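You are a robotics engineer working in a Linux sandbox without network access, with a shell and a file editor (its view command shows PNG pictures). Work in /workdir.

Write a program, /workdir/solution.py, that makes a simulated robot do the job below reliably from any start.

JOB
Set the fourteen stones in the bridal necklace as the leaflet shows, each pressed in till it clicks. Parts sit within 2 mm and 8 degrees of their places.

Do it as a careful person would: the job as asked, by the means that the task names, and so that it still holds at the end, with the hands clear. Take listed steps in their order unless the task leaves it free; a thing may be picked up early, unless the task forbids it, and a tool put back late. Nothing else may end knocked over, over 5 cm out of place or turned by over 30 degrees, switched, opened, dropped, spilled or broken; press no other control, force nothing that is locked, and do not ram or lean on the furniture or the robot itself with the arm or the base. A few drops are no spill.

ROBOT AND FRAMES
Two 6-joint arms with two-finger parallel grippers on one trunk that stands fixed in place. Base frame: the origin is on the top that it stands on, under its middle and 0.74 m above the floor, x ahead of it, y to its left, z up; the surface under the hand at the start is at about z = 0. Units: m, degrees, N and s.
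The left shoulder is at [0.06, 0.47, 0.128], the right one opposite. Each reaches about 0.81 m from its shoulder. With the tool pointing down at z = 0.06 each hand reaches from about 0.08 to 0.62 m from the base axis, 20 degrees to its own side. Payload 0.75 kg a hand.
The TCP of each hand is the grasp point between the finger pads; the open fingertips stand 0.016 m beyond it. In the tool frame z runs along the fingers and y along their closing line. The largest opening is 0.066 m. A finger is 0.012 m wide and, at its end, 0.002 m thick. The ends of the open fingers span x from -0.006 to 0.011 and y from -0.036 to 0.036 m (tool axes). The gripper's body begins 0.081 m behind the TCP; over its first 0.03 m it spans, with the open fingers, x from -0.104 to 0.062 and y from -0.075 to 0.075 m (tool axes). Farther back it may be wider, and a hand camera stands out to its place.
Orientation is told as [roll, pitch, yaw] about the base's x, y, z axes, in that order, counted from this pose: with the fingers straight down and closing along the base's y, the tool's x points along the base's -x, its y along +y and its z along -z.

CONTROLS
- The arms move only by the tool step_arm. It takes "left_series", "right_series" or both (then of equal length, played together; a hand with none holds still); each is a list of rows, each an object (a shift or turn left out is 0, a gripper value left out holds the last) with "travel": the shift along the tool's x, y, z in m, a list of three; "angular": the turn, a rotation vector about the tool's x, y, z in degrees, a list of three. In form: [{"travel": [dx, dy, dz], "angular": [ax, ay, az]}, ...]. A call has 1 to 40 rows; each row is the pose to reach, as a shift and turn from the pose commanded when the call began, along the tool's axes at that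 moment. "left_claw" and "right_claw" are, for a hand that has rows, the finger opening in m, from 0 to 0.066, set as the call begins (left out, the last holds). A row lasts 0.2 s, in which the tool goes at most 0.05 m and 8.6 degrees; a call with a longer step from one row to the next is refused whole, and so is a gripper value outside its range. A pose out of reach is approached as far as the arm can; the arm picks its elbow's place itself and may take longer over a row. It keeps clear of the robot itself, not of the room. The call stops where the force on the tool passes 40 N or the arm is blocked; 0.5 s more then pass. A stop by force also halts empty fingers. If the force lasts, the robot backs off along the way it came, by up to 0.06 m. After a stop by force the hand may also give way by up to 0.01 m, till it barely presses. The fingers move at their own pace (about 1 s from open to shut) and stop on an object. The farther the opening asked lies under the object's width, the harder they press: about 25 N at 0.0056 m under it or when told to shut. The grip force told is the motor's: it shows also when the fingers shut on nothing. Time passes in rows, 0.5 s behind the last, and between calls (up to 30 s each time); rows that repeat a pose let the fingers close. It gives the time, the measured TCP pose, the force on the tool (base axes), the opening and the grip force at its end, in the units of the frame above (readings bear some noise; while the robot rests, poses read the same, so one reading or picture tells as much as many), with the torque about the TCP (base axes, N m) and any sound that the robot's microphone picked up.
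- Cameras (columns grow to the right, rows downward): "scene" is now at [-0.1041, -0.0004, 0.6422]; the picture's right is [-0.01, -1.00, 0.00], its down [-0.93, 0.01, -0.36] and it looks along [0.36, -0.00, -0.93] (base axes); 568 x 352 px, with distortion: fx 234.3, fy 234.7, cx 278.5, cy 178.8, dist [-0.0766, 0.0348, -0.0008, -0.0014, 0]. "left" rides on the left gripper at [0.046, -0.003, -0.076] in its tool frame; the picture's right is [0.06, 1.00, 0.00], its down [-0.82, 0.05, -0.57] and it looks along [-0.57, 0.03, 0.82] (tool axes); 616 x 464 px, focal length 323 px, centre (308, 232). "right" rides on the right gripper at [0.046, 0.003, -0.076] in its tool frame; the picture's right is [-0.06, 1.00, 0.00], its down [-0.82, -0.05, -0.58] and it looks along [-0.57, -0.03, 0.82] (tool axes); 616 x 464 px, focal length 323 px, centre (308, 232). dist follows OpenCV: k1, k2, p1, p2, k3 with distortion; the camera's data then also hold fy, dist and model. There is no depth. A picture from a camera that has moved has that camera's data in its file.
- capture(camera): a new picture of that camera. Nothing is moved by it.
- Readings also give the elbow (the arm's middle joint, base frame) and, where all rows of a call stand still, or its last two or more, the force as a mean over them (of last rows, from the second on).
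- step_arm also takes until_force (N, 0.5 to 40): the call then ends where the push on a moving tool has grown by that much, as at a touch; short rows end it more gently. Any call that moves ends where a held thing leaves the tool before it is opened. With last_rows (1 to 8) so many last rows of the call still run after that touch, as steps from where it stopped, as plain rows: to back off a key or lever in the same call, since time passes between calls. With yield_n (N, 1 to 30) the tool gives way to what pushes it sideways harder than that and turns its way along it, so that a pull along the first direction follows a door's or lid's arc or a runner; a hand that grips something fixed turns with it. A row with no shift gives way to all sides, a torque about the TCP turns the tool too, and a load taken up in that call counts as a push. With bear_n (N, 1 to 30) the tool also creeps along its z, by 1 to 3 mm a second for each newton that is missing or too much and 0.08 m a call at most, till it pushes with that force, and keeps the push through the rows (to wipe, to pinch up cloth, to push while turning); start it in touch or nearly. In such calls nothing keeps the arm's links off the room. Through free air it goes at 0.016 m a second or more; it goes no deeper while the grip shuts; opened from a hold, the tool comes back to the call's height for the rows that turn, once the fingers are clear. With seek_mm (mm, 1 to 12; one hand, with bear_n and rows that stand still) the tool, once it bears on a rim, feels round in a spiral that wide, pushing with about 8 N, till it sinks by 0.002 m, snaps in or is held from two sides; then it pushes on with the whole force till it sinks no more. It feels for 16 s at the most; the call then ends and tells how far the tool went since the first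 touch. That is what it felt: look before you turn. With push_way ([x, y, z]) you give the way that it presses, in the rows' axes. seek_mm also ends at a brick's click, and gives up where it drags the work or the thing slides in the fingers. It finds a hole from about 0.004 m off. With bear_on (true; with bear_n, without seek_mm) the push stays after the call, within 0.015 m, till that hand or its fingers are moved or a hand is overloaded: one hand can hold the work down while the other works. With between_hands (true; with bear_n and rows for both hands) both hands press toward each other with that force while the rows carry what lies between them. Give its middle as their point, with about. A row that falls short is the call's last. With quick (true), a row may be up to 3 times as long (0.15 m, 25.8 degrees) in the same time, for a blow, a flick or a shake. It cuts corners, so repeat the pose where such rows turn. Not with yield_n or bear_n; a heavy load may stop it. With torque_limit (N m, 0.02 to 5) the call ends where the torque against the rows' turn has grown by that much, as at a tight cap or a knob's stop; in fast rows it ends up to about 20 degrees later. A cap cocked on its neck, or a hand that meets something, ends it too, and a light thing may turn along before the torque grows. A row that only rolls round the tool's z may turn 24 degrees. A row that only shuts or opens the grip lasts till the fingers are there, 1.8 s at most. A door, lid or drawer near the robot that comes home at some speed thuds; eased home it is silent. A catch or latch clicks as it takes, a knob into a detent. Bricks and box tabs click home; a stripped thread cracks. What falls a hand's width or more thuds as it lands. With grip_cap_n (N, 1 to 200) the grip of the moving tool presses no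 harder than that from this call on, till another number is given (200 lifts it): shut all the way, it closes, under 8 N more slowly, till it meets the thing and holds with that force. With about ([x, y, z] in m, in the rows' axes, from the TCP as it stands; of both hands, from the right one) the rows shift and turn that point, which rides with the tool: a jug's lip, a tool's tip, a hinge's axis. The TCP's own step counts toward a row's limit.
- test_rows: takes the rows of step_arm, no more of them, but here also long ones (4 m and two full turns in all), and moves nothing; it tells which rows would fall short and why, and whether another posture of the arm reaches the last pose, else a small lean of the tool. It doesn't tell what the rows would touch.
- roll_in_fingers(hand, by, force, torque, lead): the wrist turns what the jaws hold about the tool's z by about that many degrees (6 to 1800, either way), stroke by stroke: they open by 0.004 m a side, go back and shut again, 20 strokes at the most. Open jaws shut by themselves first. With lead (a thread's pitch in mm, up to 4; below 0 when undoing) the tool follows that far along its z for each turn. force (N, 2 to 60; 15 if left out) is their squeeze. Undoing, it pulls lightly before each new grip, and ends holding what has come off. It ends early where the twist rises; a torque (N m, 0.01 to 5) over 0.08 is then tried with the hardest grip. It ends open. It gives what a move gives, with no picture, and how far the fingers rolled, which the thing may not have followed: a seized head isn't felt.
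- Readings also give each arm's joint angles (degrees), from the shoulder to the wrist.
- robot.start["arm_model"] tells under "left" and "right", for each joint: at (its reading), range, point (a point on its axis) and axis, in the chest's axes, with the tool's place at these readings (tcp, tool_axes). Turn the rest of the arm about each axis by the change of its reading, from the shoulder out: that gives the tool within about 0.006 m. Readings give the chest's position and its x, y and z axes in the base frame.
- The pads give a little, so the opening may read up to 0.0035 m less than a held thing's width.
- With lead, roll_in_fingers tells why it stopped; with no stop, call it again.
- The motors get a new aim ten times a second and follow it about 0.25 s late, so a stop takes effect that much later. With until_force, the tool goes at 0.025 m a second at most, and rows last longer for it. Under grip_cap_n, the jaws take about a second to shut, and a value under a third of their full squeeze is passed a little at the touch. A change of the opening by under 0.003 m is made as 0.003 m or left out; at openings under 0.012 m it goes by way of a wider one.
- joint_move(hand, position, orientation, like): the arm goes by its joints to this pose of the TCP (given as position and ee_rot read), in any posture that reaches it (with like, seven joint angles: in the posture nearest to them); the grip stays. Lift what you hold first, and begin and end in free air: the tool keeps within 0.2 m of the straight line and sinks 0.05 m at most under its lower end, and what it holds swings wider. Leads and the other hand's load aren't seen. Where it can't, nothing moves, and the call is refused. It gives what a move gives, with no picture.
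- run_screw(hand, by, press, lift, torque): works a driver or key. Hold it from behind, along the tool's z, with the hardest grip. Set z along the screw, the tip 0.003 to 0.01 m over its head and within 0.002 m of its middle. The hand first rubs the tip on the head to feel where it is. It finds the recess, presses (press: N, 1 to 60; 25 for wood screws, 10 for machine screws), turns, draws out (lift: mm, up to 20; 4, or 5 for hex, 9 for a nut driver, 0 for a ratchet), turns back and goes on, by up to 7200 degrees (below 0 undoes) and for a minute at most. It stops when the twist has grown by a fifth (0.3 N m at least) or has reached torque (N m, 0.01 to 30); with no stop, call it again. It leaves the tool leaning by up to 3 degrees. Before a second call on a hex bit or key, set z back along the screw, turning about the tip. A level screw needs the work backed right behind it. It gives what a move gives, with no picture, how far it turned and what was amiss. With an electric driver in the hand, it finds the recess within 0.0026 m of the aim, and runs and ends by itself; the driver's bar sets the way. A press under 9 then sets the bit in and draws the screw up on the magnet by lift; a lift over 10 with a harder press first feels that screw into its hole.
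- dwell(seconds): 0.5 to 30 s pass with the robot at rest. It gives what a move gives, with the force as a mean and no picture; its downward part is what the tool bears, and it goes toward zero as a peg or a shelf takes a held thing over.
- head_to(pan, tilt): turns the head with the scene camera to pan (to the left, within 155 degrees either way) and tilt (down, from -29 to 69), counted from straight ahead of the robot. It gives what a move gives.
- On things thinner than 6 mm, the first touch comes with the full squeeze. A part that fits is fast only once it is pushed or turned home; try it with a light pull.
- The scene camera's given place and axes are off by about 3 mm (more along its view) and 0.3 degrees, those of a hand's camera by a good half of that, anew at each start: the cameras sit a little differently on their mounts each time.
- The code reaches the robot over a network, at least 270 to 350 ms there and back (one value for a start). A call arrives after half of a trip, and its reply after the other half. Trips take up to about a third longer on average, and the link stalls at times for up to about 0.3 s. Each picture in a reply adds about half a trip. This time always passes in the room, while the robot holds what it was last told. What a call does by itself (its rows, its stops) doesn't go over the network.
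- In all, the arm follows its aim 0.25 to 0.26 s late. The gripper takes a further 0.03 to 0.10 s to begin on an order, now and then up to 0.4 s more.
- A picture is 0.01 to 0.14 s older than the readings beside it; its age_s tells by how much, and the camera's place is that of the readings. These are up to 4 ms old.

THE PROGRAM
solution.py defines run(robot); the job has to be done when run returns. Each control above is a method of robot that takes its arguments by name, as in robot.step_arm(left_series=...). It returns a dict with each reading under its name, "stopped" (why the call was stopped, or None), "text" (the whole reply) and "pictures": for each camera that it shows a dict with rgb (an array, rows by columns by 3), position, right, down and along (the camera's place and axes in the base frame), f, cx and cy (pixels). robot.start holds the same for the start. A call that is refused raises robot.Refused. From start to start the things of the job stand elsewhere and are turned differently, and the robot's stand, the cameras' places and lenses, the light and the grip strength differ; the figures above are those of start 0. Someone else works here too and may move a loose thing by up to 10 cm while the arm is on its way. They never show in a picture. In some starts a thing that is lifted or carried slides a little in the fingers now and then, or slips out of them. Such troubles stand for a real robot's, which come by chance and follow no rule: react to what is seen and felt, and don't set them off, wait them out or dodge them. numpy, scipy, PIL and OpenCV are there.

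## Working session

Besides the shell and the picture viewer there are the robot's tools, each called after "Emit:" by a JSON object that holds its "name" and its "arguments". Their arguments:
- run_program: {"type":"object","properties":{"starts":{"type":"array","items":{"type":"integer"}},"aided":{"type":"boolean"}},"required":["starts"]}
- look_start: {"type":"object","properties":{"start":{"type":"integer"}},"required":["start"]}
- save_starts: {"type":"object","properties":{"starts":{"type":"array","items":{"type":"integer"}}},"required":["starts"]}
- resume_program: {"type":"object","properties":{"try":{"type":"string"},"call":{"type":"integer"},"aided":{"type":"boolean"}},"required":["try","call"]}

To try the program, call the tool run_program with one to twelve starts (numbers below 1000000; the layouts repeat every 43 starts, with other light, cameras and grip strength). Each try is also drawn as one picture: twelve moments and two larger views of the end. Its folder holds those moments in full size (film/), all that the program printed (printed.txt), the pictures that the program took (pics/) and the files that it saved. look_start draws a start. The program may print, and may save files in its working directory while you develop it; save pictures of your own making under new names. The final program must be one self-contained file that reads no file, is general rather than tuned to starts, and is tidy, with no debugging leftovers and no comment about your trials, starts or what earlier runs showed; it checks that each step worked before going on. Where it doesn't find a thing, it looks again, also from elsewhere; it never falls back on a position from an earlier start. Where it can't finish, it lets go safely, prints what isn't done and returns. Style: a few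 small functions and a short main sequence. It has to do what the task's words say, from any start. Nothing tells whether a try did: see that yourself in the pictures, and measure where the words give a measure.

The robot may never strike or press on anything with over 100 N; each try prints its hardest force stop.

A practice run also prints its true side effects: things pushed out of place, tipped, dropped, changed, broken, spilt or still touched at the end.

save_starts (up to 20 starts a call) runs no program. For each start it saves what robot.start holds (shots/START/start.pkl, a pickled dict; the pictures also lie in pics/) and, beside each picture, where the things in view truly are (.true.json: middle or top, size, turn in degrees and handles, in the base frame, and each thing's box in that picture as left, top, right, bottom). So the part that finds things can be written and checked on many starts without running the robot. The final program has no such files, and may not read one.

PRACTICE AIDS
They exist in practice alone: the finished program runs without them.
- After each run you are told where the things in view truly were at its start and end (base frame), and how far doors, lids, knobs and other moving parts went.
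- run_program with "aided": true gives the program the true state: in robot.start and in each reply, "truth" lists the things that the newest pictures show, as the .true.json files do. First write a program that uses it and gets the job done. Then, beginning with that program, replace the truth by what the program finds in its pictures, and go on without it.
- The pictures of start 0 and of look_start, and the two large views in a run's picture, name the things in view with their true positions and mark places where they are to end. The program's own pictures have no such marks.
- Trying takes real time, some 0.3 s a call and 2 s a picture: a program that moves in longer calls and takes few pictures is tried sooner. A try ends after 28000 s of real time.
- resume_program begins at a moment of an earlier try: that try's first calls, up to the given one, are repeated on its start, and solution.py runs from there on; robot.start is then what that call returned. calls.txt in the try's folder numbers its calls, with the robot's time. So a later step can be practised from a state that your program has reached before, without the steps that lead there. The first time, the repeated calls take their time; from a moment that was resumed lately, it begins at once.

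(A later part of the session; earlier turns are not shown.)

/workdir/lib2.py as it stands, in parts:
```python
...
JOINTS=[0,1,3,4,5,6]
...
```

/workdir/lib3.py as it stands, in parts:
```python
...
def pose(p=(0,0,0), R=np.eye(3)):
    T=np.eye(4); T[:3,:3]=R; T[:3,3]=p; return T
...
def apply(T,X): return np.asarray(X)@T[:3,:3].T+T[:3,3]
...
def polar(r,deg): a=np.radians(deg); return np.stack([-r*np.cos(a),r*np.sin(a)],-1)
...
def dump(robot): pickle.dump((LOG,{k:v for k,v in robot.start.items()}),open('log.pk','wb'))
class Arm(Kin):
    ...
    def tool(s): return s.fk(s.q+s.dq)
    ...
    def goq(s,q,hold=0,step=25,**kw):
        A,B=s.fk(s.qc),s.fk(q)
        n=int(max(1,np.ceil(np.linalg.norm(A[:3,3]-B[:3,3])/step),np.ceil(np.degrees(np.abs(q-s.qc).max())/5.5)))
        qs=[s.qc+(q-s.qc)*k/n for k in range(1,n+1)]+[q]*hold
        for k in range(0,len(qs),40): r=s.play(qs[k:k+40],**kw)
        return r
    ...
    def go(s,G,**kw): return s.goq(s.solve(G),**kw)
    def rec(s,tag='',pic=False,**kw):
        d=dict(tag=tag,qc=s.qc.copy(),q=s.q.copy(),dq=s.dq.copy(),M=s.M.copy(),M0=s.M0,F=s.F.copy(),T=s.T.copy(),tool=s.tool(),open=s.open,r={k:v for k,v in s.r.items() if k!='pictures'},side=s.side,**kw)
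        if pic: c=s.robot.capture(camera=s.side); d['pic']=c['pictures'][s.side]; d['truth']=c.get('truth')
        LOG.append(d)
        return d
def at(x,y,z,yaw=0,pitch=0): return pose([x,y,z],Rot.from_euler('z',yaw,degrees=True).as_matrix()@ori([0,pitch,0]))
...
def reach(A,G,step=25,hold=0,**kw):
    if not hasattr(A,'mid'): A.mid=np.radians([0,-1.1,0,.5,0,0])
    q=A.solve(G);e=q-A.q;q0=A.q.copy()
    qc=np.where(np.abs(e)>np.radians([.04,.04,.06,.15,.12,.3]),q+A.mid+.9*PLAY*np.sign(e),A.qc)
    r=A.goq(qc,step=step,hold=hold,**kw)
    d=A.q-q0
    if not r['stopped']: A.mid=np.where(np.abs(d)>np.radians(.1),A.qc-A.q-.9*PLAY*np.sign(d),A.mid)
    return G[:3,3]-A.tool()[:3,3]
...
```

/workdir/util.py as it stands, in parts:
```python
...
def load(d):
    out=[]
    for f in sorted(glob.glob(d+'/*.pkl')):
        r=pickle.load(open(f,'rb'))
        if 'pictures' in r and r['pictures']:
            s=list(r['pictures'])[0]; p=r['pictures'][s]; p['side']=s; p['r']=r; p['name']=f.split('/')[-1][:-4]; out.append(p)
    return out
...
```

Emit:
{"name": "run_program", "arguments": {"starts": [3]}}

```text
start 3: the program ran to its end; ended at 177 s after 143 calls; force stops 0; side effects: none; picture: runs/012_start3/film.png
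truly, at the start (base frame, m): green square stone middle [0.173, -0.082, 0.006], turned 11.0 degrees; blue square stone middle [0.186, 0.354, 0.006], turned 178.0 degrees; blue square stone middle [0.332, 0.375, 0.006], turned -51.0 degrees; white pearl stone middle [0.161, -0.135, 0.006], turned -105.0 degrees; white pearl stone middle [0.255, -0.289, 0.012], turned 175.0 degrees; white pearl stone middle [0.457, 0.133, 0.006], turned 140.0 degrees; white pearl stone middle [0.284, 0.144, 0.012], turned 60.0 degrees; pink round stone middle [0.144, -0.051, 0.006], turned -93.0 degrees; pink round stone middle [0.171, -0.392, 0.006], turned 123.0 degrees; red oval stone middle [0.29, -0.306, 0.012], turned 76.0 degrees; red oval stone middle [0.464, 0.307, 0.006], turned -157.0 degrees; red oval stone middle [0.39, -0.22, 0.006], turned -164.0 degrees; red oval stone middle [0.087, 0.014, 0.006], turned -44.0 degrees; green pear stone middle [0.273, -0.38, 0.012], turned -67.0 degrees; bridal necklace middle [0.323, -0.03, 0.015], turned -90.0 degrees; bead mat middle [0.31, 0.216, 0.003], turned -88.0 degrees
truly, at the end (base frame, m): green square stone middle [0.173, -0.082, 0.006], turned 11.0 degrees; blue square stone middle [0.186, 0.354, 0.006], turned 178.0 degrees; blue square stone middle [0.332, 0.375, 0.006], turned -51.0 degrees; white pearl stone middle [0.161, -0.135, 0.006], turned -105.0 degrees; white pearl stone middle [0.255, -0.289, 0.012], turned 175.0 degrees; white pearl stone middle [0.457, 0.133, 0.006], turned 140.0 degrees; white pearl stone middle [0.284, 0.144, 0.012], turned 60.0 degrees; pink round stone middle [0.144, -0.051, 0.006], turned -93.0 degrees; pink round stone middle [0.171, -0.392, 0.006], turned 123.0 degrees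; red oval stone middle [0.29, -0.306, 0.012], turned 76.0 degrees; red oval stone middle [0.464, 0.307, 0.006], turned -157.0 degrees; red oval stone middle [0.39, -0.22, 0.006], turned -164.0 degrees; red oval stone middle [0.087, 0.014, 0.006], turned -44.0 degrees; green pear stone middle [0.273, -0.38, 0.012], turned -67.0 degrees; bridal necklace middle [0.323, -0.03, 0.015], turned -90.0 degrees; roller ball middle [0.24, 0.495, 0.018], turned 0.0 degrees
```

```bash
cd /workdir; cat > an8.py <<'E'
from lib2 import *
import sys
LOG,start=pickle.load(open(sys.argv[1]+'/log.pk','rb'))
q0=LOG[0]['qc'];p0=LOG[0]['T'][:3,3]
for l in LOG:
    print(l['tag'].ljust(5),np.degrees(l['qc']-q0).round(2),np.degrees(l['q']-q0).round(2),(np.array(l['r']['right_joint angles'])[JOINTS]-np.degrees(q0)).round(1),(l['T'][:3,3]-p0).round(1))
E
python3 an8.py runs/012_start3
```

```text
0     [0. 0. 0. 0. 0. 0.] [ 0.01  0.26 -0.42 -0.99  0.11  0.22] [-0.   0.3 -0.4 -0.9  0.1  0.3] [0. 0. 0.]
still [0. 0. 0. 0. 0. 0.] [ 0.01  0.26 -0.42 -0.99  0.11  0.22] [-0.   0.3 -0.4 -0.9  0.1  0.3] [0. 0. 0.]
still [0. 0. 0. 0. 0. 0.] [ 0.01  0.26 -0.42 -0.99  0.11  0.22] [-0.   0.3 -0.4 -0.9  0.1  0.3] [0. 0. 0.]
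still [0. 0. 0. 0. 0. 0.] [ 0.01  0.26 -0.42 -0.99  0.11  0.22] [-0.   0.3 -0.4 -0.9  0.1  0.3] [0. 0. 0.]
still [0. 0. 0. 0. 0. 0.] [ 0.01  0.26 -0.42 -0.99  0.11  0.22] [-0.   0.3 -0.4 -0.9  0.1  0.3] [0. 0. 0.]
j0    [0.1 0.  0.  0.  0.  0. ] [ 0.    0.27 -0.34 -0.96  0.12  0.26] [-0.   0.3 -0.3 -0.9  0.1  0.3] [-0.2 -0.4 -0.5]
j0    [0.2 0.  0.  0.  0.  0. ] [ 0.    0.26 -0.32 -0.97  0.12  0.31] [-0.   0.3 -0.3 -0.9  0.1  0.4] [-0.2 -0.5 -0.5]
j0    [0.3 0.  0.  0.  0.  0. ] [ 0.03  0.24 -0.25 -1.01  0.1   0.43] [-0.   0.3 -0.2 -1.   0.1  0.5] [-0.4 -0.7 -0.7]
j0    [0.4 0.  0.  0.  0.  0. ] [ 0.11  0.23 -0.02 -1.06 -0.18  0.43] [ 0.1  0.3 -0.  -1.  -0.2  0.5] [-1.  -0.6 -1.8]
j0    [0.5 0.  0.  0.  0.  0. ] [ 0.25  0.27 -0.07 -1.07 -0.21  0.45] [ 0.3  0.3 -0.  -1.  -0.2  0.5] [-1.9  0.3 -1.9]
j0    [0.6 0.  0.  0.  0.  0. ] [ 0.29  0.24  0.12 -1.07 -0.27  0.42] [ 0.3  0.3  0.1 -1.  -0.3  0.5] [-2.5 -0.2 -2.5]
j0    [0.7 0.  0.  0.  0.  0. ] [ 0.4   0.24  0.12 -0.87 -0.24  0.45] [ 0.4  0.3  0.1 -0.8 -0.3  0.5] [-4.   0.4 -2.6]
j0    [0.8 0.  0.  0.  0.  0. ] [ 0.42  0.24  0.13 -0.84 -0.27  0.45] [ 0.4  0.3  0.1 -0.8 -0.3  0.5] [-4.2  0.6 -2.6]
j0    [0.7 0.  0.  0.  0.  0. ] [ 0.42  0.24  0.13 -0.86 -0.24  0.46] [ 0.4  0.3  0.1 -0.8 -0.3  0.5] [-4.2  0.5 -2.6]
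j0    [0.6 0.  0.  0.  0.  0. ] [ 0.41  0.24  0.13 -0.84 -0.06  0.35] [ 0.4  0.3  0.1 -0.8 -0.1  0.4] [-4.5 -0.1 -2.6]
j0    [0.5 0.  0.  0.  0.  0. ] [ 0.41  0.25  0.08 -0.96 -0.06  0.37] [ 0.4  0.3  0.1 -0.9 -0.1  0.4] [-4.   0.  -2.4]
j0    [0.4 0.  0.  0.  0.  0. ] [ 0.41  0.25  0.08 -0.96 -0.06  0.37] [ 0.4  0.3  0.1 -0.9 -0.1  0.4] [-4.   0.  -2.4]
j0    [0.3 0.  0.  0.  0.  0. ] [ 0.41  0.25  0.08 -0.96 -0.06  0.37] [ 0.4  0.3  0.1 -0.9 -0.1  0.4] [-4.   0.  -2.4]
j0    [0.2 0.  0.  0.  0.  0. ] [ 0.39  0.25  0.08 -0.92  0.02  0.35] [ 0.4  0.3  0.1 -0.9  0.   0.4] [-4.1 -0.3 -2.4]
j0    [0.1 0.  0.  0.  0.  0. ] [ 0.39  0.25  0.08 -0.92  0.02  0.35] [ 0.4  0.3  0.1 -0.9  0.   0.4] [-4.1 -0.3 -2.4]
j0    [0. 0. 0. 0. 0. 0.] [ 0.42  0.25  0.1  -1.    0.15  0.38] [ 0.4  0.3  0.1 -1.   0.1  0.4] [-4.4 -0.8 -2.5]
j0    [-0.1  0.   0.   0.   0.   0. ] [ 0.41  0.24  0.11 -1.03  0.25  0.38] [ 0.4  0.3  0.1 -1.   0.2  0.4] [-4.4 -1.2 -2.5]
j0    [-0.2  0.   0.   0.   0.   0. ] [ 0.32  0.25  0.13 -1.03  0.25  0.38] [ 0.3  0.3  0.1 -1.   0.2  0.4] [-3.7 -1.7 -2.7]
j0    [-0.3  0.   0.   0.   0.   0. ] [ 0.17  0.24 -0.05 -1.04  0.45  0.36] [ 0.2  0.3 -0.1 -1.   0.4  0.4] [-2.4 -2.2 -1.7]
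j0    [-0.4  0.   0.   0.   0.   0. ] [ 0.05  0.27 -0.1  -1.03  0.22  0.35] [-0.   0.3 -0.1 -1.   0.2  0.4] [-1.1 -1.7 -1.7]
j3    [-0.4  0.   0.   0.1  0.   0. ] [ 0.05  0.28 -0.1  -1.03  0.22  0.35] [-0.   0.3 -0.1 -1.   0.2  0.4] [-1.1 -1.7 -1.8]
j3    [-0.4  0.   0.   0.2  0.   0. ] [ 0.01  0.29 -0.07 -0.93  0.23  0.36] [-0.   0.3 -0.1 -0.9  0.2  0.4] [-1.2 -1.9 -2.1]
j3    [-0.4  0.   0.   0.3  0.   0. ] [-0.08  0.39 -0.09 -0.82  0.47  0.35] [-0.1  0.4 -0.1 -0.8  0.4  0.4] [-1.2 -2.8 -2.8]
j3    [-0.4  0.   0.   0.4  0.   0. ] [-0.08  0.39 -0.09 -0.82  0.47  0.35] [-0.1  0.4 -0.1 -0.8  0.4  0.4] [-1.2 -2.8 -2.8]
j3    [-0.4  0.   0.   0.5  0.   0. ] [-0.08  0.39 -0.09 -0.82  0.47  0.35] [-0.1  0.4 -0.1 -0.8  0.4  0.4] [-1.2 -2.8 -2.8]
j3    [-0.4  0.   0.   0.6  0.   0. ] [-0.12  0.39 -0.07 -0.43  0.46  0.38] [-0.1  0.4 -0.1 -0.4  0.4  0.4] [-2.1 -2.4 -2.9]
j3    [-0.4  0.   0.   0.7  0.   0. ] [-0.12  0.39 -0.07 -0.43  0.46  0.38] [-0.1  0.4 -0.1 -0.4  0.4  0.4] [-2.1 -2.4 -2.9]
j3    [-0.4  0.   0.   0.8  0.   0. ] [-0.11  0.4  -0.08 -0.43  0.45  0.38] [-0.1  0.4 -0.1 -0.4  0.4  0.4] [-2.1 -2.3 -2.9]
j3    [-0.4  0.   0.   0.7  0.   0. ] [-0.12  0.4  -0.08 -0.43  0.45  0.37] [-0.1  0.4 -0.1 -0.4  0.4  0.4] [-2.  -2.4 -2.9]
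j3    [-0.4  0.   0.   0.6  0.   0. ] [-0.12  0.4  -0.08 -0.43  0.45  0.37] [-0.1  0.4 -0.1 -0.4  0.4  0.4] [-2.  -2.4 -2.9]
j3    [-0.4  0.   0.   0.5  0.   0. ] [-0.12  0.4  -0.08 -0.43  0.45  0.37] [-0.1  0.4 -0.1 -0.4  0.4  0.4] [-2.  -2.4 -2.9]
j3    [-0.4  0.   0.   0.4  0.   0. ] [-0.12  0.4  -0.08 -0.43  0.45  0.37] [-0.1  0.4 -0.1 -0.4  0.4  0.4] [-2.  -2.4 -2.9]
j3    [-0.4  0.   0.   0.3  0.   0. ] [-0.15  0.42 -0.1  -0.42  0.13  0.36] [-0.1  0.4 -0.1 -0.4  0.1  0.4] [-1.3 -1.4 -3. ]
j3    [-0.4  0.   0.   0.2  0.   0. ] [-0.17  0.42 -0.1  -0.41  0.13  0.25] [-0.2  0.4 -0.1 -0.4  0.1  0.3] [-1.2 -1.4 -3. ]
j3    [-0.4  0.   0.   0.1  0.   0. ] [-0.18  0.42 -0.09 -0.95 -0.    0.27] [-0.2  0.4 -0.1 -0.9  0.   0.3] [ 0.7 -2.  -3.1]
j3    [-0.4  0.   0.   0.   0.   0. ] [-0.18  0.42 -0.09 -0.95 -0.    0.27] [-0.2  0.4 -0.1 -0.9  0.   0.3] [ 0.7 -2.  -3.1]
j3    [-0.4  0.   0.  -0.1  0.   0. ] [-0.18  0.42 -0.09 -0.95 -0.    0.27] [-0.2  0.4 -0.1 -0.9  0.   0.3] [ 0.7 -2.  -3.1]
j3    [-0.4  0.   0.  -0.2  0.   0. ] [-0.18  0.42 -0.09 -0.95 -0.    0.27] [-0.2  0.4 -0.1 -0.9  0.   0.3] [ 0.7 -2.  -3.1]
j3    [-0.4  0.   0.  -0.3  0.   0. ] [-0.19  0.42 -0.09 -0.95 -0.01  0.27] [-0.2  0.4 -0.1 -0.9  0.   0.3] [ 0.8 -2.  -3.1]
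j3    [-0.4  0.   0.  -0.4  0.   0. ] [-0.19  0.42 -0.08 -0.96 -0.    0.27] [-0.2  0.4 -0.1 -0.9  0.   0.3] [ 0.8 -2.1 -3.1]
j4    [-0.4  0.   0.  -0.4  0.1  0. ] [-0.19  0.42 -0.08 -0.96 -0.    0.27] [-0.2  0.4 -0.1 -0.9  0.   0.3] [ 0.8 -2.1 -3.1]
j4    [-0.4  0.   0.  -0.4  0.2  0. ] [-0.2   0.42 -0.09 -0.96 -0.    0.26] [-0.2  0.4 -0.1 -0.9  0.   0.3] [ 0.9 -2.1 -3.1]
j4    [-0.4  0.   0.  -0.4  0.3  0. ] [-0.21  0.4  -0.09 -1.15  0.75  0.28] [-0.2  0.4 -0.1 -1.1  0.7  0.3] [ 0.3 -4.7 -2.8]
j4    [-0.4  0.   0.  -0.4  0.4  0. ] [-0.2   0.4  -0.1  -1.18  0.72  0.29] [-0.2  0.4 -0.1 -1.2  0.7  0.3] [ 0.4 -4.6 -2.8]
j4    [-0.4  0.   0.  -0.4  0.5  0. ] [-0.2   0.4  -0.1  -1.18  0.72  0.29] [-0.2  0.4 -0.1 -1.2  0.7  0.3] [ 0.4 -4.6 -2.8]
j4    [-0.4  0.   0.  -0.4  0.6  0. ] [-0.18  0.41 -0.07 -1.19  0.54  0.3 ] [-0.2  0.4 -0.1 -1.2  0.5  0.3] [ 0.5 -4.1 -3. ]
j4    [-0.4  0.   0.  -0.4  0.7  0. ] [-0.18  0.41 -0.07 -1.19  0.54  0.3 ] [-0.2  0.4 -0.1 -1.2  0.5  0.3] [ 0.5 -4.1 -3. ]
j4    [-0.4  0.   0.  -0.4  0.8  0. ] [-0.18  0.4   0.02 -1.21  0.54  0.31] [-0.2  0.4 -0.  -1.2  0.5  0.3] [ 0.3 -4.5 -3.4]
j4    [-0.4  0.   0.  -0.4  0.7  0. ] [-0.18  0.43  0.01 -1.25  0.67  0.26] [-0.2  0.4 -0.  -1.2  0.7  0.3] [ 0.3 -5.  -3.6]
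j4    [-0.4  0.   0.  -0.4  0.6  0. ] [-0.19  0.43  0.   -1.24  0.82  0.3 ] [-0.2  0.4 -0.  -1.2  0.8  0.3] [ 0.1 -5.4 -3.6]
j4    [-0.4  0.   0.  -0.4  0.5  0. ] [-0.19  0.43  0.   -1.24  0.82  0.3 ] [-0.2  0.4 -0.  -1.2  0.8  0.3] [ 0.1 -5.4 -3.6]
j4    [-0.4  0.   0.  -0.4  0.4  0. ] [-0.19  0.43  0.   -1.24  0.82  0.3 ] [-0.2  0.4 -0.  -1.2  0.8  0.3] [ 0.1 -5.4 -3.6]
j4    [-0.4  0.   0.  -0.4  0.3  0. ] [-0.19  0.42  0.02 -1.25  0.56  0.26] [-0.2  0.4 -0.  -1.2  0.5  0.3] [ 0.5 -4.7 -3.6]
j4    [-0.4  0.   0.  -0.4  0.2  0. ] [-0.2   0.42 -0.01 -1.25  0.41  0.26] [-0.2  0.4 -0.  -1.2  0.4  0.3] [ 0.9 -4.1 -3.4]
j4    [-0.4  0.   0.  -0.4  0.1  0. ] [-0.2   0.41 -0.01 -1.23  0.31  0.25] [-0.2  0.4 -0.  -1.2  0.3  0.3] [ 1.  -3.8 -3.4]
j4    [-0.4  0.   0.  -0.4  0.   0. ] [-0.2   0.41 -0.01 -1.23  0.31  0.25] [-0.2  0.4 -0.  -1.2  0.3  0.3] [ 1.  -3.8 -3.4]
j4    [-0.4  0.   0.  -0.4 -0.1  0. ] [-0.21  0.44 -0.02 -1.23 -0.12  0.25] [-0.2  0.4 -0.  -1.2 -0.1  0.3] [ 1.8 -2.5 -3.6]
j4    [-0.4  0.   0.  -0.4 -0.2  0. ] [-0.21  0.44 -0.02 -1.25 -0.09  0.25] [-0.2  0.4 -0.  -1.2 -0.1  0.3] [ 1.8 -2.6 -3.6]
j4    [-0.4  0.   0.  -0.4 -0.3  0. ] [-0.2   0.43  0.   -1.25 -0.08  0.25] [-0.2  0.4 -0.  -1.2 -0.1  0.3] [ 1.7 -2.7 -3.6]
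j4    [-0.4  0.   0.  -0.4 -0.4  0. ] [-0.2   0.38  0.04 -1.23 -0.34  0.25] [-0.2  0.4 -0.  -1.2 -0.4  0.3] [ 2.  -2.  -3.3]
j2    [-0.4  0.   0.1 -0.4 -0.4  0. ] [-0.2   0.38  0.13 -1.23 -0.45  0.25] [-0.2  0.4  0.1 -1.2 -0.5  0.3] [ 1.9 -2.1 -3.8]
j2    [-0.4  0.   0.2 -0.4 -0.4  0. ] [-0.17  0.39  0.2  -1.33 -0.48  0.28] [-0.2  0.4  0.2 -1.3 -0.5  0.3] [ 1.9 -2.3 -4.2]
j2    [-0.4  0.   0.3 -0.4 -0.4  0. ] [-0.17  0.39  0.2  -1.33 -0.48  0.28] [-0.2  0.4  0.2 -1.3 -0.5  0.3] [ 1.9 -2.3 -4.2]
j2    [-0.4  0.   0.4 -0.4 -0.4  0. ] [-0.17  0.39  0.2  -1.33 -0.48  0.28] [-0.2  0.4  0.2 -1.3 -0.5  0.3] [ 1.9 -2.3 -4.2]
j2    [-0.4  0.   0.5 -0.4 -0.4  0. ] [-0.19  0.42  0.32 -1.3  -0.55  0.27] [-0.2  0.5  0.3 -1.3 -0.6  0.3] [ 1.7 -2.7 -5.1]
j2    [-0.4  0.   0.6 -0.4 -0.4  0. ] [-0.19  0.4   0.39 -1.51  0.02  0.3 ] [-0.2  0.4  0.4 -1.5  0.   0.3] [ 1.3 -5.  -5.2]
j2    [-0.4  0.   0.7 -0.4 -0.4  0. ] [-0.19  0.4   0.38 -1.5   0.05  0.3 ] [-0.2  0.5  0.4 -1.5  0.   0.3] [ 1.2 -5.1 -5.2]
j2    [-0.4  0.   0.8 -0.4 -0.4  0. ] [-0.18  0.42  0.37 -1.5  -0.18  0.31] [-0.2  0.5  0.4 -1.5 -0.2  0.3] [ 1.5 -4.3 -5.3]
j2    [-0.4  0.   0.7 -0.4 -0.4  0. ] [-0.19  0.41  0.39 -1.5  -0.17  0.3 ] [-0.2  0.5  0.4 -1.5 -0.2  0.3] [ 1.5 -4.5 -5.3]
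j2    [-0.4  0.   0.6 -0.4 -0.4  0. ] [-0.18  0.41  0.38 -1.52 -0.08  0.31] [-0.2  0.5  0.4 -1.5 -0.1  0.3] [ 1.4 -4.7 -5.3]
j2    [-0.4  0.   0.5 -0.4 -0.4  0. ] [-0.21  0.42  0.4  -1.51 -0.02  0.29] [-0.2  0.5  0.4 -1.5 -0.1  0.3] [ 1.5 -5.1 -5.4]
j2    [-0.4  0.   0.4 -0.4 -0.4  0. ] [-0.19  0.4   0.41 -1.51 -0.25  0.3 ] [-0.2  0.4  0.4 -1.5 -0.3  0.3] [ 1.7 -4.3 -5.4]
j2    [-0.4  0.   0.3 -0.4 -0.4  0. ] [-0.19  0.4   0.39 -1.53 -0.1   0.31] [-0.2  0.4  0.4 -1.5 -0.1  0.3] [ 1.5 -4.7 -5.3]
j2    [-0.4  0.   0.2 -0.4 -0.4  0. ] [-0.19  0.41  0.2  -1.53  0.1   0.3 ] [-0.2  0.4  0.2 -1.5  0.1  0.3] [ 1.7 -4.5 -4.4]
j2    [-0.4  0.   0.1 -0.4 -0.4  0. ] [-0.19  0.41  0.18 -1.41 -0.4   0.28] [-0.2  0.4  0.2 -1.4 -0.4  0.3] [ 2.2 -2.7 -4.3]
j2    [-0.4  0.   0.  -0.4 -0.4  0. ] [-0.2   0.4   0.2  -1.41 -0.45  0.28] [-0.2  0.4  0.2 -1.4 -0.5  0.3] [ 2.3 -2.6 -4.3]
j2    [-0.4  0.  -0.1 -0.4 -0.4  0. ] [-0.19  0.39  0.21 -1.41 -0.44  0.28] [-0.2  0.4  0.2 -1.4 -0.5  0.3] [ 2.2 -2.7 -4.3]
j2    [-0.4  0.  -0.2 -0.4 -0.4  0. ] [-0.19  0.4   0.2  -1.43 -0.29  0.29] [-0.2  0.4  0.2 -1.4 -0.3  0.3] [ 2.  -3.1 -4.3]
j2    [-0.4  0.  -0.3 -0.4 -0.4  0. ] [-0.19  0.4   0.2  -1.43 -0.29  0.29] [-0.2  0.4  0.2 -1.4 -0.3  0.3] [ 2.  -3.1 -4.3]
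j2    [-0.4  0.  -0.4 -0.4 -0.4  0. ] [-0.2   0.4  -0.07 -1.41 -0.09  0.28] [-0.2  0.4 -0.1 -1.4 -0.1  0.3] [ 2.3 -2.6 -3. ]
j1    [-0.4  0.2 -0.4 -0.4 -0.4  0. ] [-0.19  0.39 -0.09 -1.41 -0.08  0.28] [-0.2  0.4 -0.1 -1.4 -0.1  0.3] [ 2.3 -2.5 -2.8]
j1    [-0.4  0.4 -0.4 -0.4 -0.4  0. ] [-0.19  0.39 -0.11 -1.41 -0.3   0.28] [-0.2  0.4 -0.1 -1.4 -0.3  0.3] [ 2.7 -1.7 -2.7]
j1    [-0.4  0.6 -0.4 -0.4 -0.4  0. ] [-0.18  0.41 -0.11 -1.4  -0.52  0.29] [-0.2  0.4 -0.1 -1.4 -0.5  0.3] [ 2.9 -1.  -2.9]
j1    [-0.4  0.8 -0.4 -0.4 -0.4  0. ] [-0.2   0.73 -0.15 -1.32 -0.37  0.27] [-0.2  0.8 -0.1 -1.3 -0.4  0.3] [ 2.5 -1.5 -5.4]
j1    [-0.4  0.6 -0.4 -0.4 -0.4  0. ] [-0.21  0.81 -0.24 -1.33 -0.12  0.26] [-0.2  0.8 -0.2 -1.3 -0.1  0.3] [ 2.4 -2.  -5.7]
j1    [-0.4  0.4 -0.4 -0.4 -0.4  0. ] [-0.21  0.81 -0.24 -1.33 -0.12  0.26] [-0.2  0.8 -0.2 -1.3 -0.1  0.3] [ 2.4 -2.  -5.7]
j1    [-0.4  0.2 -0.4 -0.4 -0.4  0. ] [-0.21  0.79 -0.21 -1.33 -0.09  0.26] [-0.2  0.8 -0.2 -1.3 -0.1  0.3] [ 2.3 -2.2 -5.6]
j1    [-0.4  0.  -0.4 -0.4 -0.4  0. ] [-0.2   0.76 -0.23 -1.23 -0.27  0.25] [-0.2  0.8 -0.2 -1.2 -0.3  0.3] [ 2.3 -1.4 -5.3]
j1    [-0.4 -0.2 -0.4 -0.4 -0.4  0. ] [-0.19  0.75 -0.24 -1.25 -0.11  0.16] [-0.2  0.8 -0.2 -1.2 -0.1  0.2] [ 2.  -1.8 -5.2]
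j1    [-0.4 -0.4 -0.4 -0.4 -0.4  0. ] [-0.21  0.77 -0.2  -1.32 -0.56  0.16] [-0.2  0.8 -0.2 -1.3 -0.6  0.2] [ 3.  -0.8 -5.5]
j1    [-0.4 -0.6 -0.4 -0.4 -0.4  0. ] [-0.2   0.76 -0.19 -1.34 -0.46  0.17] [-0.2  0.8 -0.2 -1.3 -0.5  0.2] [ 2.8 -1.2 -5.5]
j1    [-0.4 -0.8 -0.4 -0.4 -0.4  0. ] [-0.21  0.72 -0.23 -1.3  -0.36  0.16] [-0.2  0.8 -0.2 -1.3 -0.4  0.2] [ 2.7 -1.2 -4.9]
j1    [-0.4 -1.  -0.4 -0.4 -0.4  0. ] [-0.22  0.68 -0.25 -1.33 -0.21  0.16] [-0.2  0.7 -0.2 -1.3 -0.2  0.2] [ 2.7 -1.6 -4.5]
j1    [-0.4 -1.2 -0.4 -0.4 -0.4  0. ] [-0.2   0.17 -0.2  -1.36 -0.61  0.17] [-0.2  0.2 -0.2 -1.3 -0.6  0.2] [ 3.4 -0.1 -0.3]
j1    [-0.4 -1.4 -0.4 -0.4 -0.4  0. ] [-0.2   0.17 -0.2  -1.36 -0.46  0.17] [-0.2  0.2 -0.2 -1.3 -0.5  0.2] [ 3.2 -0.6 -0.3]
j1    [-0.4 -1.6 -0.4 -0.4 -0.4  0. ] [-0.21  0.11 -0.33 -1.4  -0.16  0.22] [-0.2  0.2 -0.3 -1.3 -0.2  0.3] [ 3.2 -1.   0.9]
r1    [ 0.19 -0.6  -0.64 -0.68  0.44  0.58] [-0.04 -0.   -0.4  -1.54  0.52  0.57] [-0.1 -0.  -0.4 -1.5  0.5  0.6] [ 1.5 -2.2  2.2]
r1    [ 0.15  0.6   0.06  0.61  0.44 -0.7 ] [ 0.03  0.65 -0.4  -0.55  0.56  0.27] [-0.   0.7 -0.4 -0.5  0.5  0.3] [-2.4 -1.1 -3.5]
r1    [ 0.5  -1.21  0.32 -0.45  0.51  0.06] [ 0.14  0.52 -0.29 -1.35  0.77  0.24] [ 0.1  0.6 -0.3 -1.3  0.7  0.3] [-1.4 -2.9 -2.8]
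r1    [-0.28 -0.2  -0.66 -0.53  0.24  0.21] [ 0.06  0.5  -0.29 -1.47  0.35  0.26] [ 0.1  0.5 -0.3 -1.4  0.3  0.3] [ 0.3 -2.1 -2.7]
r1    [ 0.16 -0.3   0.7   0.67  0.26  0.21] [ 0.03  0.56 -0.   -0.75  0.52  0.5 ] [-0.   0.6 -0.  -0.7  0.5  0.5] [-2.6 -3.  -4.7]
r1    [ 0.26 -0.29 -0.51  0.31  0.04 -0.27] [-0.01  0.51 -0.11 -0.45  0.37  0.13] [-0.   0.6 -0.1 -0.4  0.3  0.2] [-2.7 -1.7 -3.7]
r1    [-0.02  1.01  0.61 -0.2   0.1  -0.25] [ 0.04  0.92  0.39 -1.02 -0.08 -0.06] [-0.   1.   0.4 -1.  -0.1 -0. ] [-2.  -3.6 -9.7]
r1    [ 0.13 -0.42 -0.15  0.55 -0.38  0.17] [ 0.01  0.97  0.38 -0.74 -0.21  0.24] [-0.   1.   0.4 -0.7 -0.2  0.3] [ -2.4  -2.9 -10.2]
r1    [-0.58  0.86  0.4  -0.36  0.53 -0.62] [-0.18  0.95  0.4  -1.15  0.54  0.15] [-0.2  1.   0.4 -1.1  0.5  0.2] [ -1.   -6.7 -10. ]
r1    [-0.23 -0.91 -0.07  0.41 -0.38 -0.63] [-0.22  0.76  0.2  -0.55  0.03 -0.45] [-0.2  0.8  0.2 -0.5  0.  -0.4] [-1.1 -3.2 -7.4]
r1    [-0.13 -0.78 -0.57  0.11 -0.28  0.24] [-0.2   0.65 -0.2  -0.62 -0.17  0.06] [-0.2  0.7 -0.2 -0.6 -0.2  0.1] [ 0.3 -0.8 -4.5]
r1    [-0.42  1.15 -0.19 -0.55  0.18  0.6 ] [-0.2   0.98 -0.22 -1.28 -0.08  0.56] [-0.2  1.  -0.2 -1.2 -0.1  0.6] [ 2.  -2.3 -7.2]
r1    [-0.08  1.18 -0.   -0.1   0.17  0.69] [-0.19  1.11 -0.01 -1.27 -0.26  0.72] [-0.2  1.2 -0.  -1.2 -0.3  0.8] [ 1.6 -2.8 -9.4]
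r1    [ 0.63 -0.1   0.36 -0.    0.04  0.4 ] [ 0.08  1.13  0.06 -0.83 -0.1   0.54] [ 0.1  1.2  0.1 -0.8 -0.1  0.6] [-2.2 -1.8 -9.9]
r1    [-0.12  0.61  0.3   0.6  -0.54  0.32] [ 0.12  1.1   0.06 -0.48 -0.17  0.55] [ 0.1  1.2  0.1 -0.4 -0.2  0.6] [-3.4 -0.9 -9.7]
r1    [ 0.6   1.22 -0.68  0.51  0.67  0.64] [ 0.12  1.37 -0.15 -0.37  0.6   0.53] [ 0.1  1.4 -0.1 -0.3  0.6  0.6] [ -4.6  -2.4 -10.9]
r1    [-0.49  1.23  0.55  0.45 -0.03 -0.37] [-0.25  1.38  0.2  -0.41 -0.18  0.16] [-0.3  1.4  0.2 -0.4 -0.2  0.2] [ -1.3  -3.1 -12.8]
r1    [ 0.42  1.1  -0.33  0.05 -0.08  0.6 ] [ 0.01  1.37  0.18 -0.8  -0.37  0.75] [-0.   1.4  0.2 -0.8 -0.4  0.8] [ -1.7  -2.  -12.6]
r1    [-0.64  0.6   0.16 -0.66  0.31 -0.68] [-0.21  1.35  0.2  -1.55  0.46  0.1 ] [-0.2  1.4  0.2 -1.5  0.4  0.1] [  0.8  -6.7 -12.4]
r1    [ 0.36  0.03  0.6  -0.61  0.48 -0.61] [-0.17  1.36  0.17 -1.54  0.88 -0.34] [-0.2  1.4  0.2 -1.5  0.9 -0.3] [ -0.2  -7.7 -12.4]
r4    [-0.22 -0.18  0.65  0.09 -0.34 -0.36] [-0.07  1.23  0.54 -1.05 -0.25 -0.35] [-0.1  1.3  0.5 -1.  -0.3 -0.3] [ -1.4  -4.6 -13.2]
r4    [ 0.54 -0.71 -0.53 -0.3   0.12  0.08] [ 0.04  0.91 -0.19 -1.02  0.46 -0.16] [-0.   1.  -0.2 -1.   0.4 -0.1] [-1.6 -2.7 -6.8]
r4    [ 0.43  0.16 -0.3  -0.12  0.45  0.18] [ 0.28  0.75 -0.19 -1.27  0.35  0.4 ] [ 0.3  0.8 -0.2 -1.2  0.3  0.4] [-2.4 -1.6 -5.4]
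r4    [ 0.64 -0.34  0.07  0.13  0.49 -0.5 ] [ 0.4   0.75 -0.21 -0.92  0.45  0.06] [ 0.4  0.8 -0.2 -0.9  0.4  0.1] [-4.4 -0.8 -5.3]
r4    [-0.13  1.07 -0.64  0.45 -0.12  0.46] [ 0.25  1.02 -0.12 -0.47 -0.16  0.37] [ 0.2  1.1 -0.1 -0.4 -0.2  0.4] [-4.   0.5 -8.1]
r4    [-0.69 -0.35 -0.59  0.21 -0.32  0.28] [-0.4   1.03 -0.28 -0.71 -0.27  0.48] [-0.4  1.1 -0.3 -0.7 -0.3  0.5] [ 2.2 -1.5 -7.4]
r4    [ 0.62 -0.97  0.51 -0.62 -0.17 -0.1 ] [ 0.32  0.71  0.17 -1.43 -0.39  0.39] [ 0.3  0.7  0.2 -1.4 -0.4  0.4] [-1.8 -0.9 -6.9]
r4    [-0.02  1.24  0.39 -0.27 -0.32  0.51] [ 0.32  1.37  0.34 -1.27 -0.48  0.43] [ 0.3  1.4  0.4 -1.2 -0.5  0.5] [ -2.9  -1.8 -13.4]
r4    [ 0.53  0.03 -0.22  0.69 -0.26 -0.44] [ 0.31  1.36  0.27 -0.35 -0.52 -0.07] [ 0.3  1.4  0.3 -0.3 -0.5 -0. ] [ -5.3  -0.1 -13.1]
r4    [0.53 0.81 0.24 0.64 0.6  0.35] [ 0.33  1.36  0.59 -0.35  0.02  0.44] [ 0.3  1.4  0.6 -0.3  0.   0.5] [ -7.1  -3.1 -14.5]
r4    [ 0.5  -0.66 -0.5   0.24  0.3  -0.47] [ 0.3   1.14 -0.33 -0.65  0.59  0.12] [ 0.3  1.2 -0.3 -0.6  0.6  0.2] [-4.6 -1.1 -8.1]
r4    [-0.15  1.07  0.09  0.11 -0.43  0.04] [ 0.2   1.29 -0.25 -0.83 -0.21  0.15] [ 0.2  1.3 -0.2 -0.8 -0.2  0.2] [-2.3  0.3 -9.8]
r4    [ 0.03 -1.07  0.67  0.1  -0.69  0.38] [ 0.08  0.65  0.18 -0.96 -0.7   0.46] [ 0.1  0.7  0.2 -0.9 -0.7  0.5] [-0.9 -0.2 -6.4]
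r4    [ 0.67  0.23 -0.25 -0.44  0.24 -0.43] [ 0.15  0.65  0.18 -1.03  0.13 -0.05] [ 0.2  0.7  0.2 -1.   0.1 -0. ] [-2.5 -2.6 -6.4]
r4    [ 0.11  0.27  0.65 -0.6  -0.    0.34] [ 0.19  0.65  0.39 -1.55 -0.09  0.25] [ 0.2  0.7  0.4 -1.5 -0.1  0.3] [-1.4 -3.5 -7.4]
r4    [-0.45 -0.29 -0.61  0.32 -0.58 -0.15] [-0.21  0.63 -0.05 -0.65 -0.48  0.27] [-0.2  0.7 -0.  -0.6 -0.5  0.3] [ 0.6 -0.5 -5.1]
r4    [ 0.52 -0.07  0.58  0.37  0.58 -0.52] [ 0.11  0.65  0.15 -0.54  0.61 -0.04] [ 0.1  0.7  0.2 -0.5  0.6 -0. ] [-4.4 -3.3 -6.2]
r4    [-0.6  -1.12  0.52  0.19 -0.   -0.47] [-0.23  0.61  0.19 -0.76  0.19 -0.23] [-0.2  0.6  0.2 -0.7  0.2 -0.2] [-0.5 -3.9 -6.1]
r4    [ 0.24 -0.47  0.3  -0.06  0.01  0.41] [-0.22  0.42  0.31 -0.84  0.17  0.28] [-0.2  0.5  0.3 -0.8  0.1  0.3] [-0.5 -4.3 -5. ]
r4    [-0.57  0.2  -0.42  0.43 -0.02  0.68] [-0.26  0.41  0.29 -0.76 -0.16  0.76] [-0.2  0.5  0.3 -0.7 -0.2  0.8] [ 0.1 -3.2 -4.9]
```

```bash
cd /workdir; cat lib3.py > solution.py; cat >> solution.py <<'E'
def stone(r,name,c):
    L=[t for t in r['truth'] if name in t['name']]
    if not L: return None
    t=min(L,key=lambda t:np.linalg.norm(np.array(t['centre'][:2])*1000-c[:2]))
    return np.r_[np.array(t['centre'])*1000,t['yaw'],t['tilt']]
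def run(robot):
    L=Arm(robot,'left'); R=Arm(robot,'right')
    L.go(at(300,400,220));rng=np.random.default_rng(1)
    N=pose([372.6,-30,0]);A=R;A.dq=np.radians([-0.31,0.69,-0.52,-0.74,1.72,-1.22]);A.M=pose([1.28,-0.99,-0.09])@A.M0
    for name,c,yaw,slot in JOBS:
        c=np.array(c,float)
        reach(A,at(*c[:2],90,yaw),claw=34)
        g=c[:2]+2.5*np.array([np.cos(np.radians(yaw)),np.sin(np.radians(yaw))]);z=c[2]+17.2+5
        for h in(30,10,3,0): reach(A,at(*g,z+h,yaw))
        A.goq(A.qc,claw=0,hold=5);A.rec('grip',True);print('open',A.open,A.tool()[:3,3])
        reach(A,at(*g,90,yaw))
        s=apply(N,[*slot,0])
        reach(A,at(s[0]+2.5,s[1],90));reach(A,at(s[0]+2.5,s[1],62));d=A.rec('slot',True)
        t=stone(d,name,s);rel=t[:3]-A.tool()[:3,3];print('rel',rel,t)
        g=s[:2]-rel[:2];z=18+6.3-rel[2]
        for k in range(28):
            off=rng.normal(0,.7,2)
            e=reach(A,at(*(g+off),z+5));p0=A.tool()[:3,3]-[*g,z]
            e=reach(A,at(*(g+off),z+2));p1=A.tool()[:3,3]-[*g,z]
            reach(A,at(*(g+off),z-5),step=3);A.mid=np.radians([0,-1.1,0,.8,0,0])
            p=A.tool()[:3,3]-[*g,z];d=A.rec('tap',k%7==6,rel=p,name=name)
            print(k,off,p1,'->',p,A.F,A.r.get('heard',''),stone(d,name,s)-np.r_[s,0,0] if k%7==6 else '')
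            if A.r.get('heard'): break
        A.goq(A.qc,claw=26,hold=3)
        reach(A,at(*g,70));d=A.rec('after',True);print(' end',stone(d,name,s)-np.r_[s,0,0])
    dump(robot)
JOBS=[('green square',(173,-82,0),11,polar(73,0)),
('pink',(144,-51,0),0,polar(107,-39)),
('oval',(290,-306,6),-14,polar(107,-13))]
E
```

```text
(no output)
```

Emit:
{"name": "run_program", "arguments": {"starts": [3], "aided": true}}

```text
start 3: the program ran to its end; ended at 416 s after 307 calls; force stops 0; side effects: none; picture: runs/013_start3/film.png
truly, at the start (base frame, m): green square stone middle [0.173, -0.082, 0.006], turned 11.0 degrees; blue square stone middle [0.186, 0.354, 0.006], turned 178.0 degrees; blue square stone middle [0.332, 0.375, 0.006], turned -51.0 degrees; white pearl stone middle [0.161, -0.135, 0.006], turned -105.0 degrees; white pearl stone middle [0.255, -0.289, 0.012], turned 175.0 degrees; white pearl stone middle [0.457, 0.133, 0.006], turned 140.0 degrees; white pearl stone middle [0.284, 0.144, 0.012], turned 60.0 degrees; pink round stone middle [0.144, -0.051, 0.006], turned -93.0 degrees; pink round stone middle [0.171, -0.392, 0.006], turned 123.0 degrees; red oval stone middle [0.29, -0.306, 0.012], turned 76.0 degrees; red oval stone middle [0.464, 0.307, 0.006], turned -157.0 degrees; red oval stone middle [0.39, -0.22, 0.006], turned -164.0 degrees; red oval stone middle [0.087, 0.014, 0.006], turned -44.0 degrees; green pear stone middle [0.273, -0.38, 0.012], turned -67.0 degrees; bridal necklace middle [0.323, -0.03, 0.015], turned -90.0 degrees; bead mat middle [0.31, 0.216, 0.003], turned -88.0 degrees
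truly, at the end (base frame, m): green square stone middle [0.301, -0.03, 0.022], turned 0.0 degrees; blue square stone middle [0.186, 0.354, 0.006], turned 178.0 degrees; blue square stone middle [0.332, 0.375, 0.006], turned -51.0 degrees; white pearl stone middle [0.161, -0.135, 0.006], turned -105.0 degrees; white pearl stone middle [0.255, -0.289, 0.012], turned 175.0 degrees; white pearl stone middle [0.457, 0.133, 0.006], turned 140.0 degrees; white pearl stone middle [0.284, 0.144, 0.012], turned 60.0 degrees; pink round stone middle [0.171, -0.392, 0.006], turned 123.0 degrees; red oval stone middle [0.269, -0.053, 0.022], turned 88.0 degrees; red oval stone middle [0.464, 0.307, 0.006], turned -157.0 degrees; red oval stone middle [0.39, -0.22, 0.006], turned -164.0 degrees; red oval stone middle [0.087, 0.014, 0.006], turned -44.0 degrees; green pear stone middle [0.272, -0.38, 0.012], turned -67.0 degrees; bridal necklace middle [0.324, -0.029, 0.015], turned -90.0 degrees; roller ball middle [0.24, 0.495, 0.018], turned 0.0 degrees; roller ball middle [0.24, 0.535, 0.018], turned 0.0 degrees
.    0.85 -2.31] [-1.8 -3.   7.6]  [ -1.45   0.34  24.   -97.     5.  ]
 end [17.55 -7.66 21.   29.   90.  ]
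open 12.4 [ 291.07 -305.83   27.73]
rel [ -0.94  -1.03 -16.08] [273. -53.  49.  90.   1.]
0 [-0.13  0.6 ] [-1.05 -0.68 -0.07] -> [ 1.7   0.7  -2.96] [-1.7 -1.8  2.3]  
1 [0.02 0.01] [0.14 2.23 1.53] -> [ 0.25  2.43 -0.39] [-0.3  0.4  6.3]  
2 [-0.5   0.33] [-1.74  1.24  2.84] -> [ 0.04  1.65 -0.88] [-0.4  0.9  8.4]  
3 [-0.72  0.47] [-4.14 -1.86  0.15] -> [-0.03 -0.34 -2.54] [-2.3 -0.5  8.1]  
4 [ 1.07 -1.07] [ 0.16 -0.86  3.27] -> [ 0.14 -0.46 -2.55] [0.1 1.3 8.6]  
5 [-1.73  0.43] [-1.63  1.46  3.93] -> [-1.17  2.53 -0.31] [ 0.2 -1.   9.8]  
6 [ 1.78 -0.7 ] [3.15 1.54 5.25] -> [ 2.4   0.71 -2.69] [0.4 0.2 5.5]  [ 1.66  0.07 22.   90.   12.  ]
7 [-0.88  0.41] [-2.52  1.78  2.22] -> [-1.45  1.91 -0.76] [-2.5 -0.6  6.6]  
8 [-0.59 -0.35] [-3.67 -0.14  0.39] -> [ 0.58  0.83 -2.18] [-0.9 -1.8  2.4]  
9 [-0.24  0.37] [-1.02  1.97  2.15] -> [-0.07  3.72  0.24] [-0.8  1.5 10. ]  
10 [-0.28  0.19] [-2.56  1.14  0.23] -> [ 0.44  0.41 -2.78] [0.2 1.6 9.5]  
11 [-0.12 -0.59] [0.24 0.12 3.13] -> [ 1.22  1.92 -0.63] [-1.4 -1.2 11.4]  
12 [-0.22 -0.67] [0.86 0.75 4.21] -> [-0.16  0.99 -1.66] [1.4 0.2 4.4]  
13 [ 0.   -0.79] [0.43 0.36 3.73] -> [ 0.38 -1.71 -1.94] [-1.7 -1.9  1. ]  [-0.34 -1.93 23.   90.   11.  ]
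14 [-0.77  1.02] [-0.55  2.66  3.9 ] -> [-1.65  0.43 -1.84] [-1.2 -2.1  6.3]  
15 [-0.04 -0.04] [2.05 0.17 5.19] -> [ 1.7   0.1  -0.87] [0.2 0.6 1.8]  
16 [ 0.36 -0.29] [0.99 0.96 4.99] -> [ 0.74  0.19 -2.96] [ 0.6 -1.5  9.6]  
17 [-0.16  0.3 ] [-0.04  1.21  3.42] -> [ 0.03  2.83 -0.12] [ 0.   0.3 10.7]  
18 [ 0.2  -0.81] [-0.03  1.32  2.72] -> [ 0.51  0.25 -2.66] [0.2 1.4 4.7]  
19 [ 0.58 -0.41] [2.02 0.61 4.33] -> [ 2.11  0.89 -2.72] [1.3 0.9 3.6]  
20 [-0.74 -0.63] [ 0.42 -0.47  4.87] -> [ 1.38  1.09 -2.9 ] [ 0.3 -0.5  3.8]  [ 0.66  0.07 22.   90.   10.  ]
21 [-0.27  1.14] [-0.53  2.76  4.69] -> [-0.42  3.53 -0.38] [-0.6 -0.9 10.5]  
22 [-0.82  0.11] [-0.23 -0.66  1.98] -> [-0.69  0.02 -2.45] [-1.4 -2.1  5.7]  
23 [-1.5 -0. ] [-2.23  1.69  5.18] -> [ 1.39 -0.27 -3.67] [-0.1  1.8  8. ]  
24 [ 0.63 -0.17] [0.19 1.67 4.63] -> [-0.26  1.52 -1.3 ] [-1.4 -0.8  7.9]  
25 [-0.44  0.16] [ 3.26 -0.28  3.05] -> [ 0.92  0.72 -2.97] [ 1.8 -1.1  0.9]  
26 [0.49 0.46] [-0.01  1.45  3.66] -> [ 0.35  3.54 -1.35] [0.6 1.9 9.4]  
27 [1.38 0.15] [ 1.61 -0.91  0.18] -> [ 1.39  1.28 -3.67] [0.6 1.2 4.9]  [ 0.66  1.07 21.   90.    0.  ]
 end [ 0.66  1.07 22.   88.    0.  ]
```

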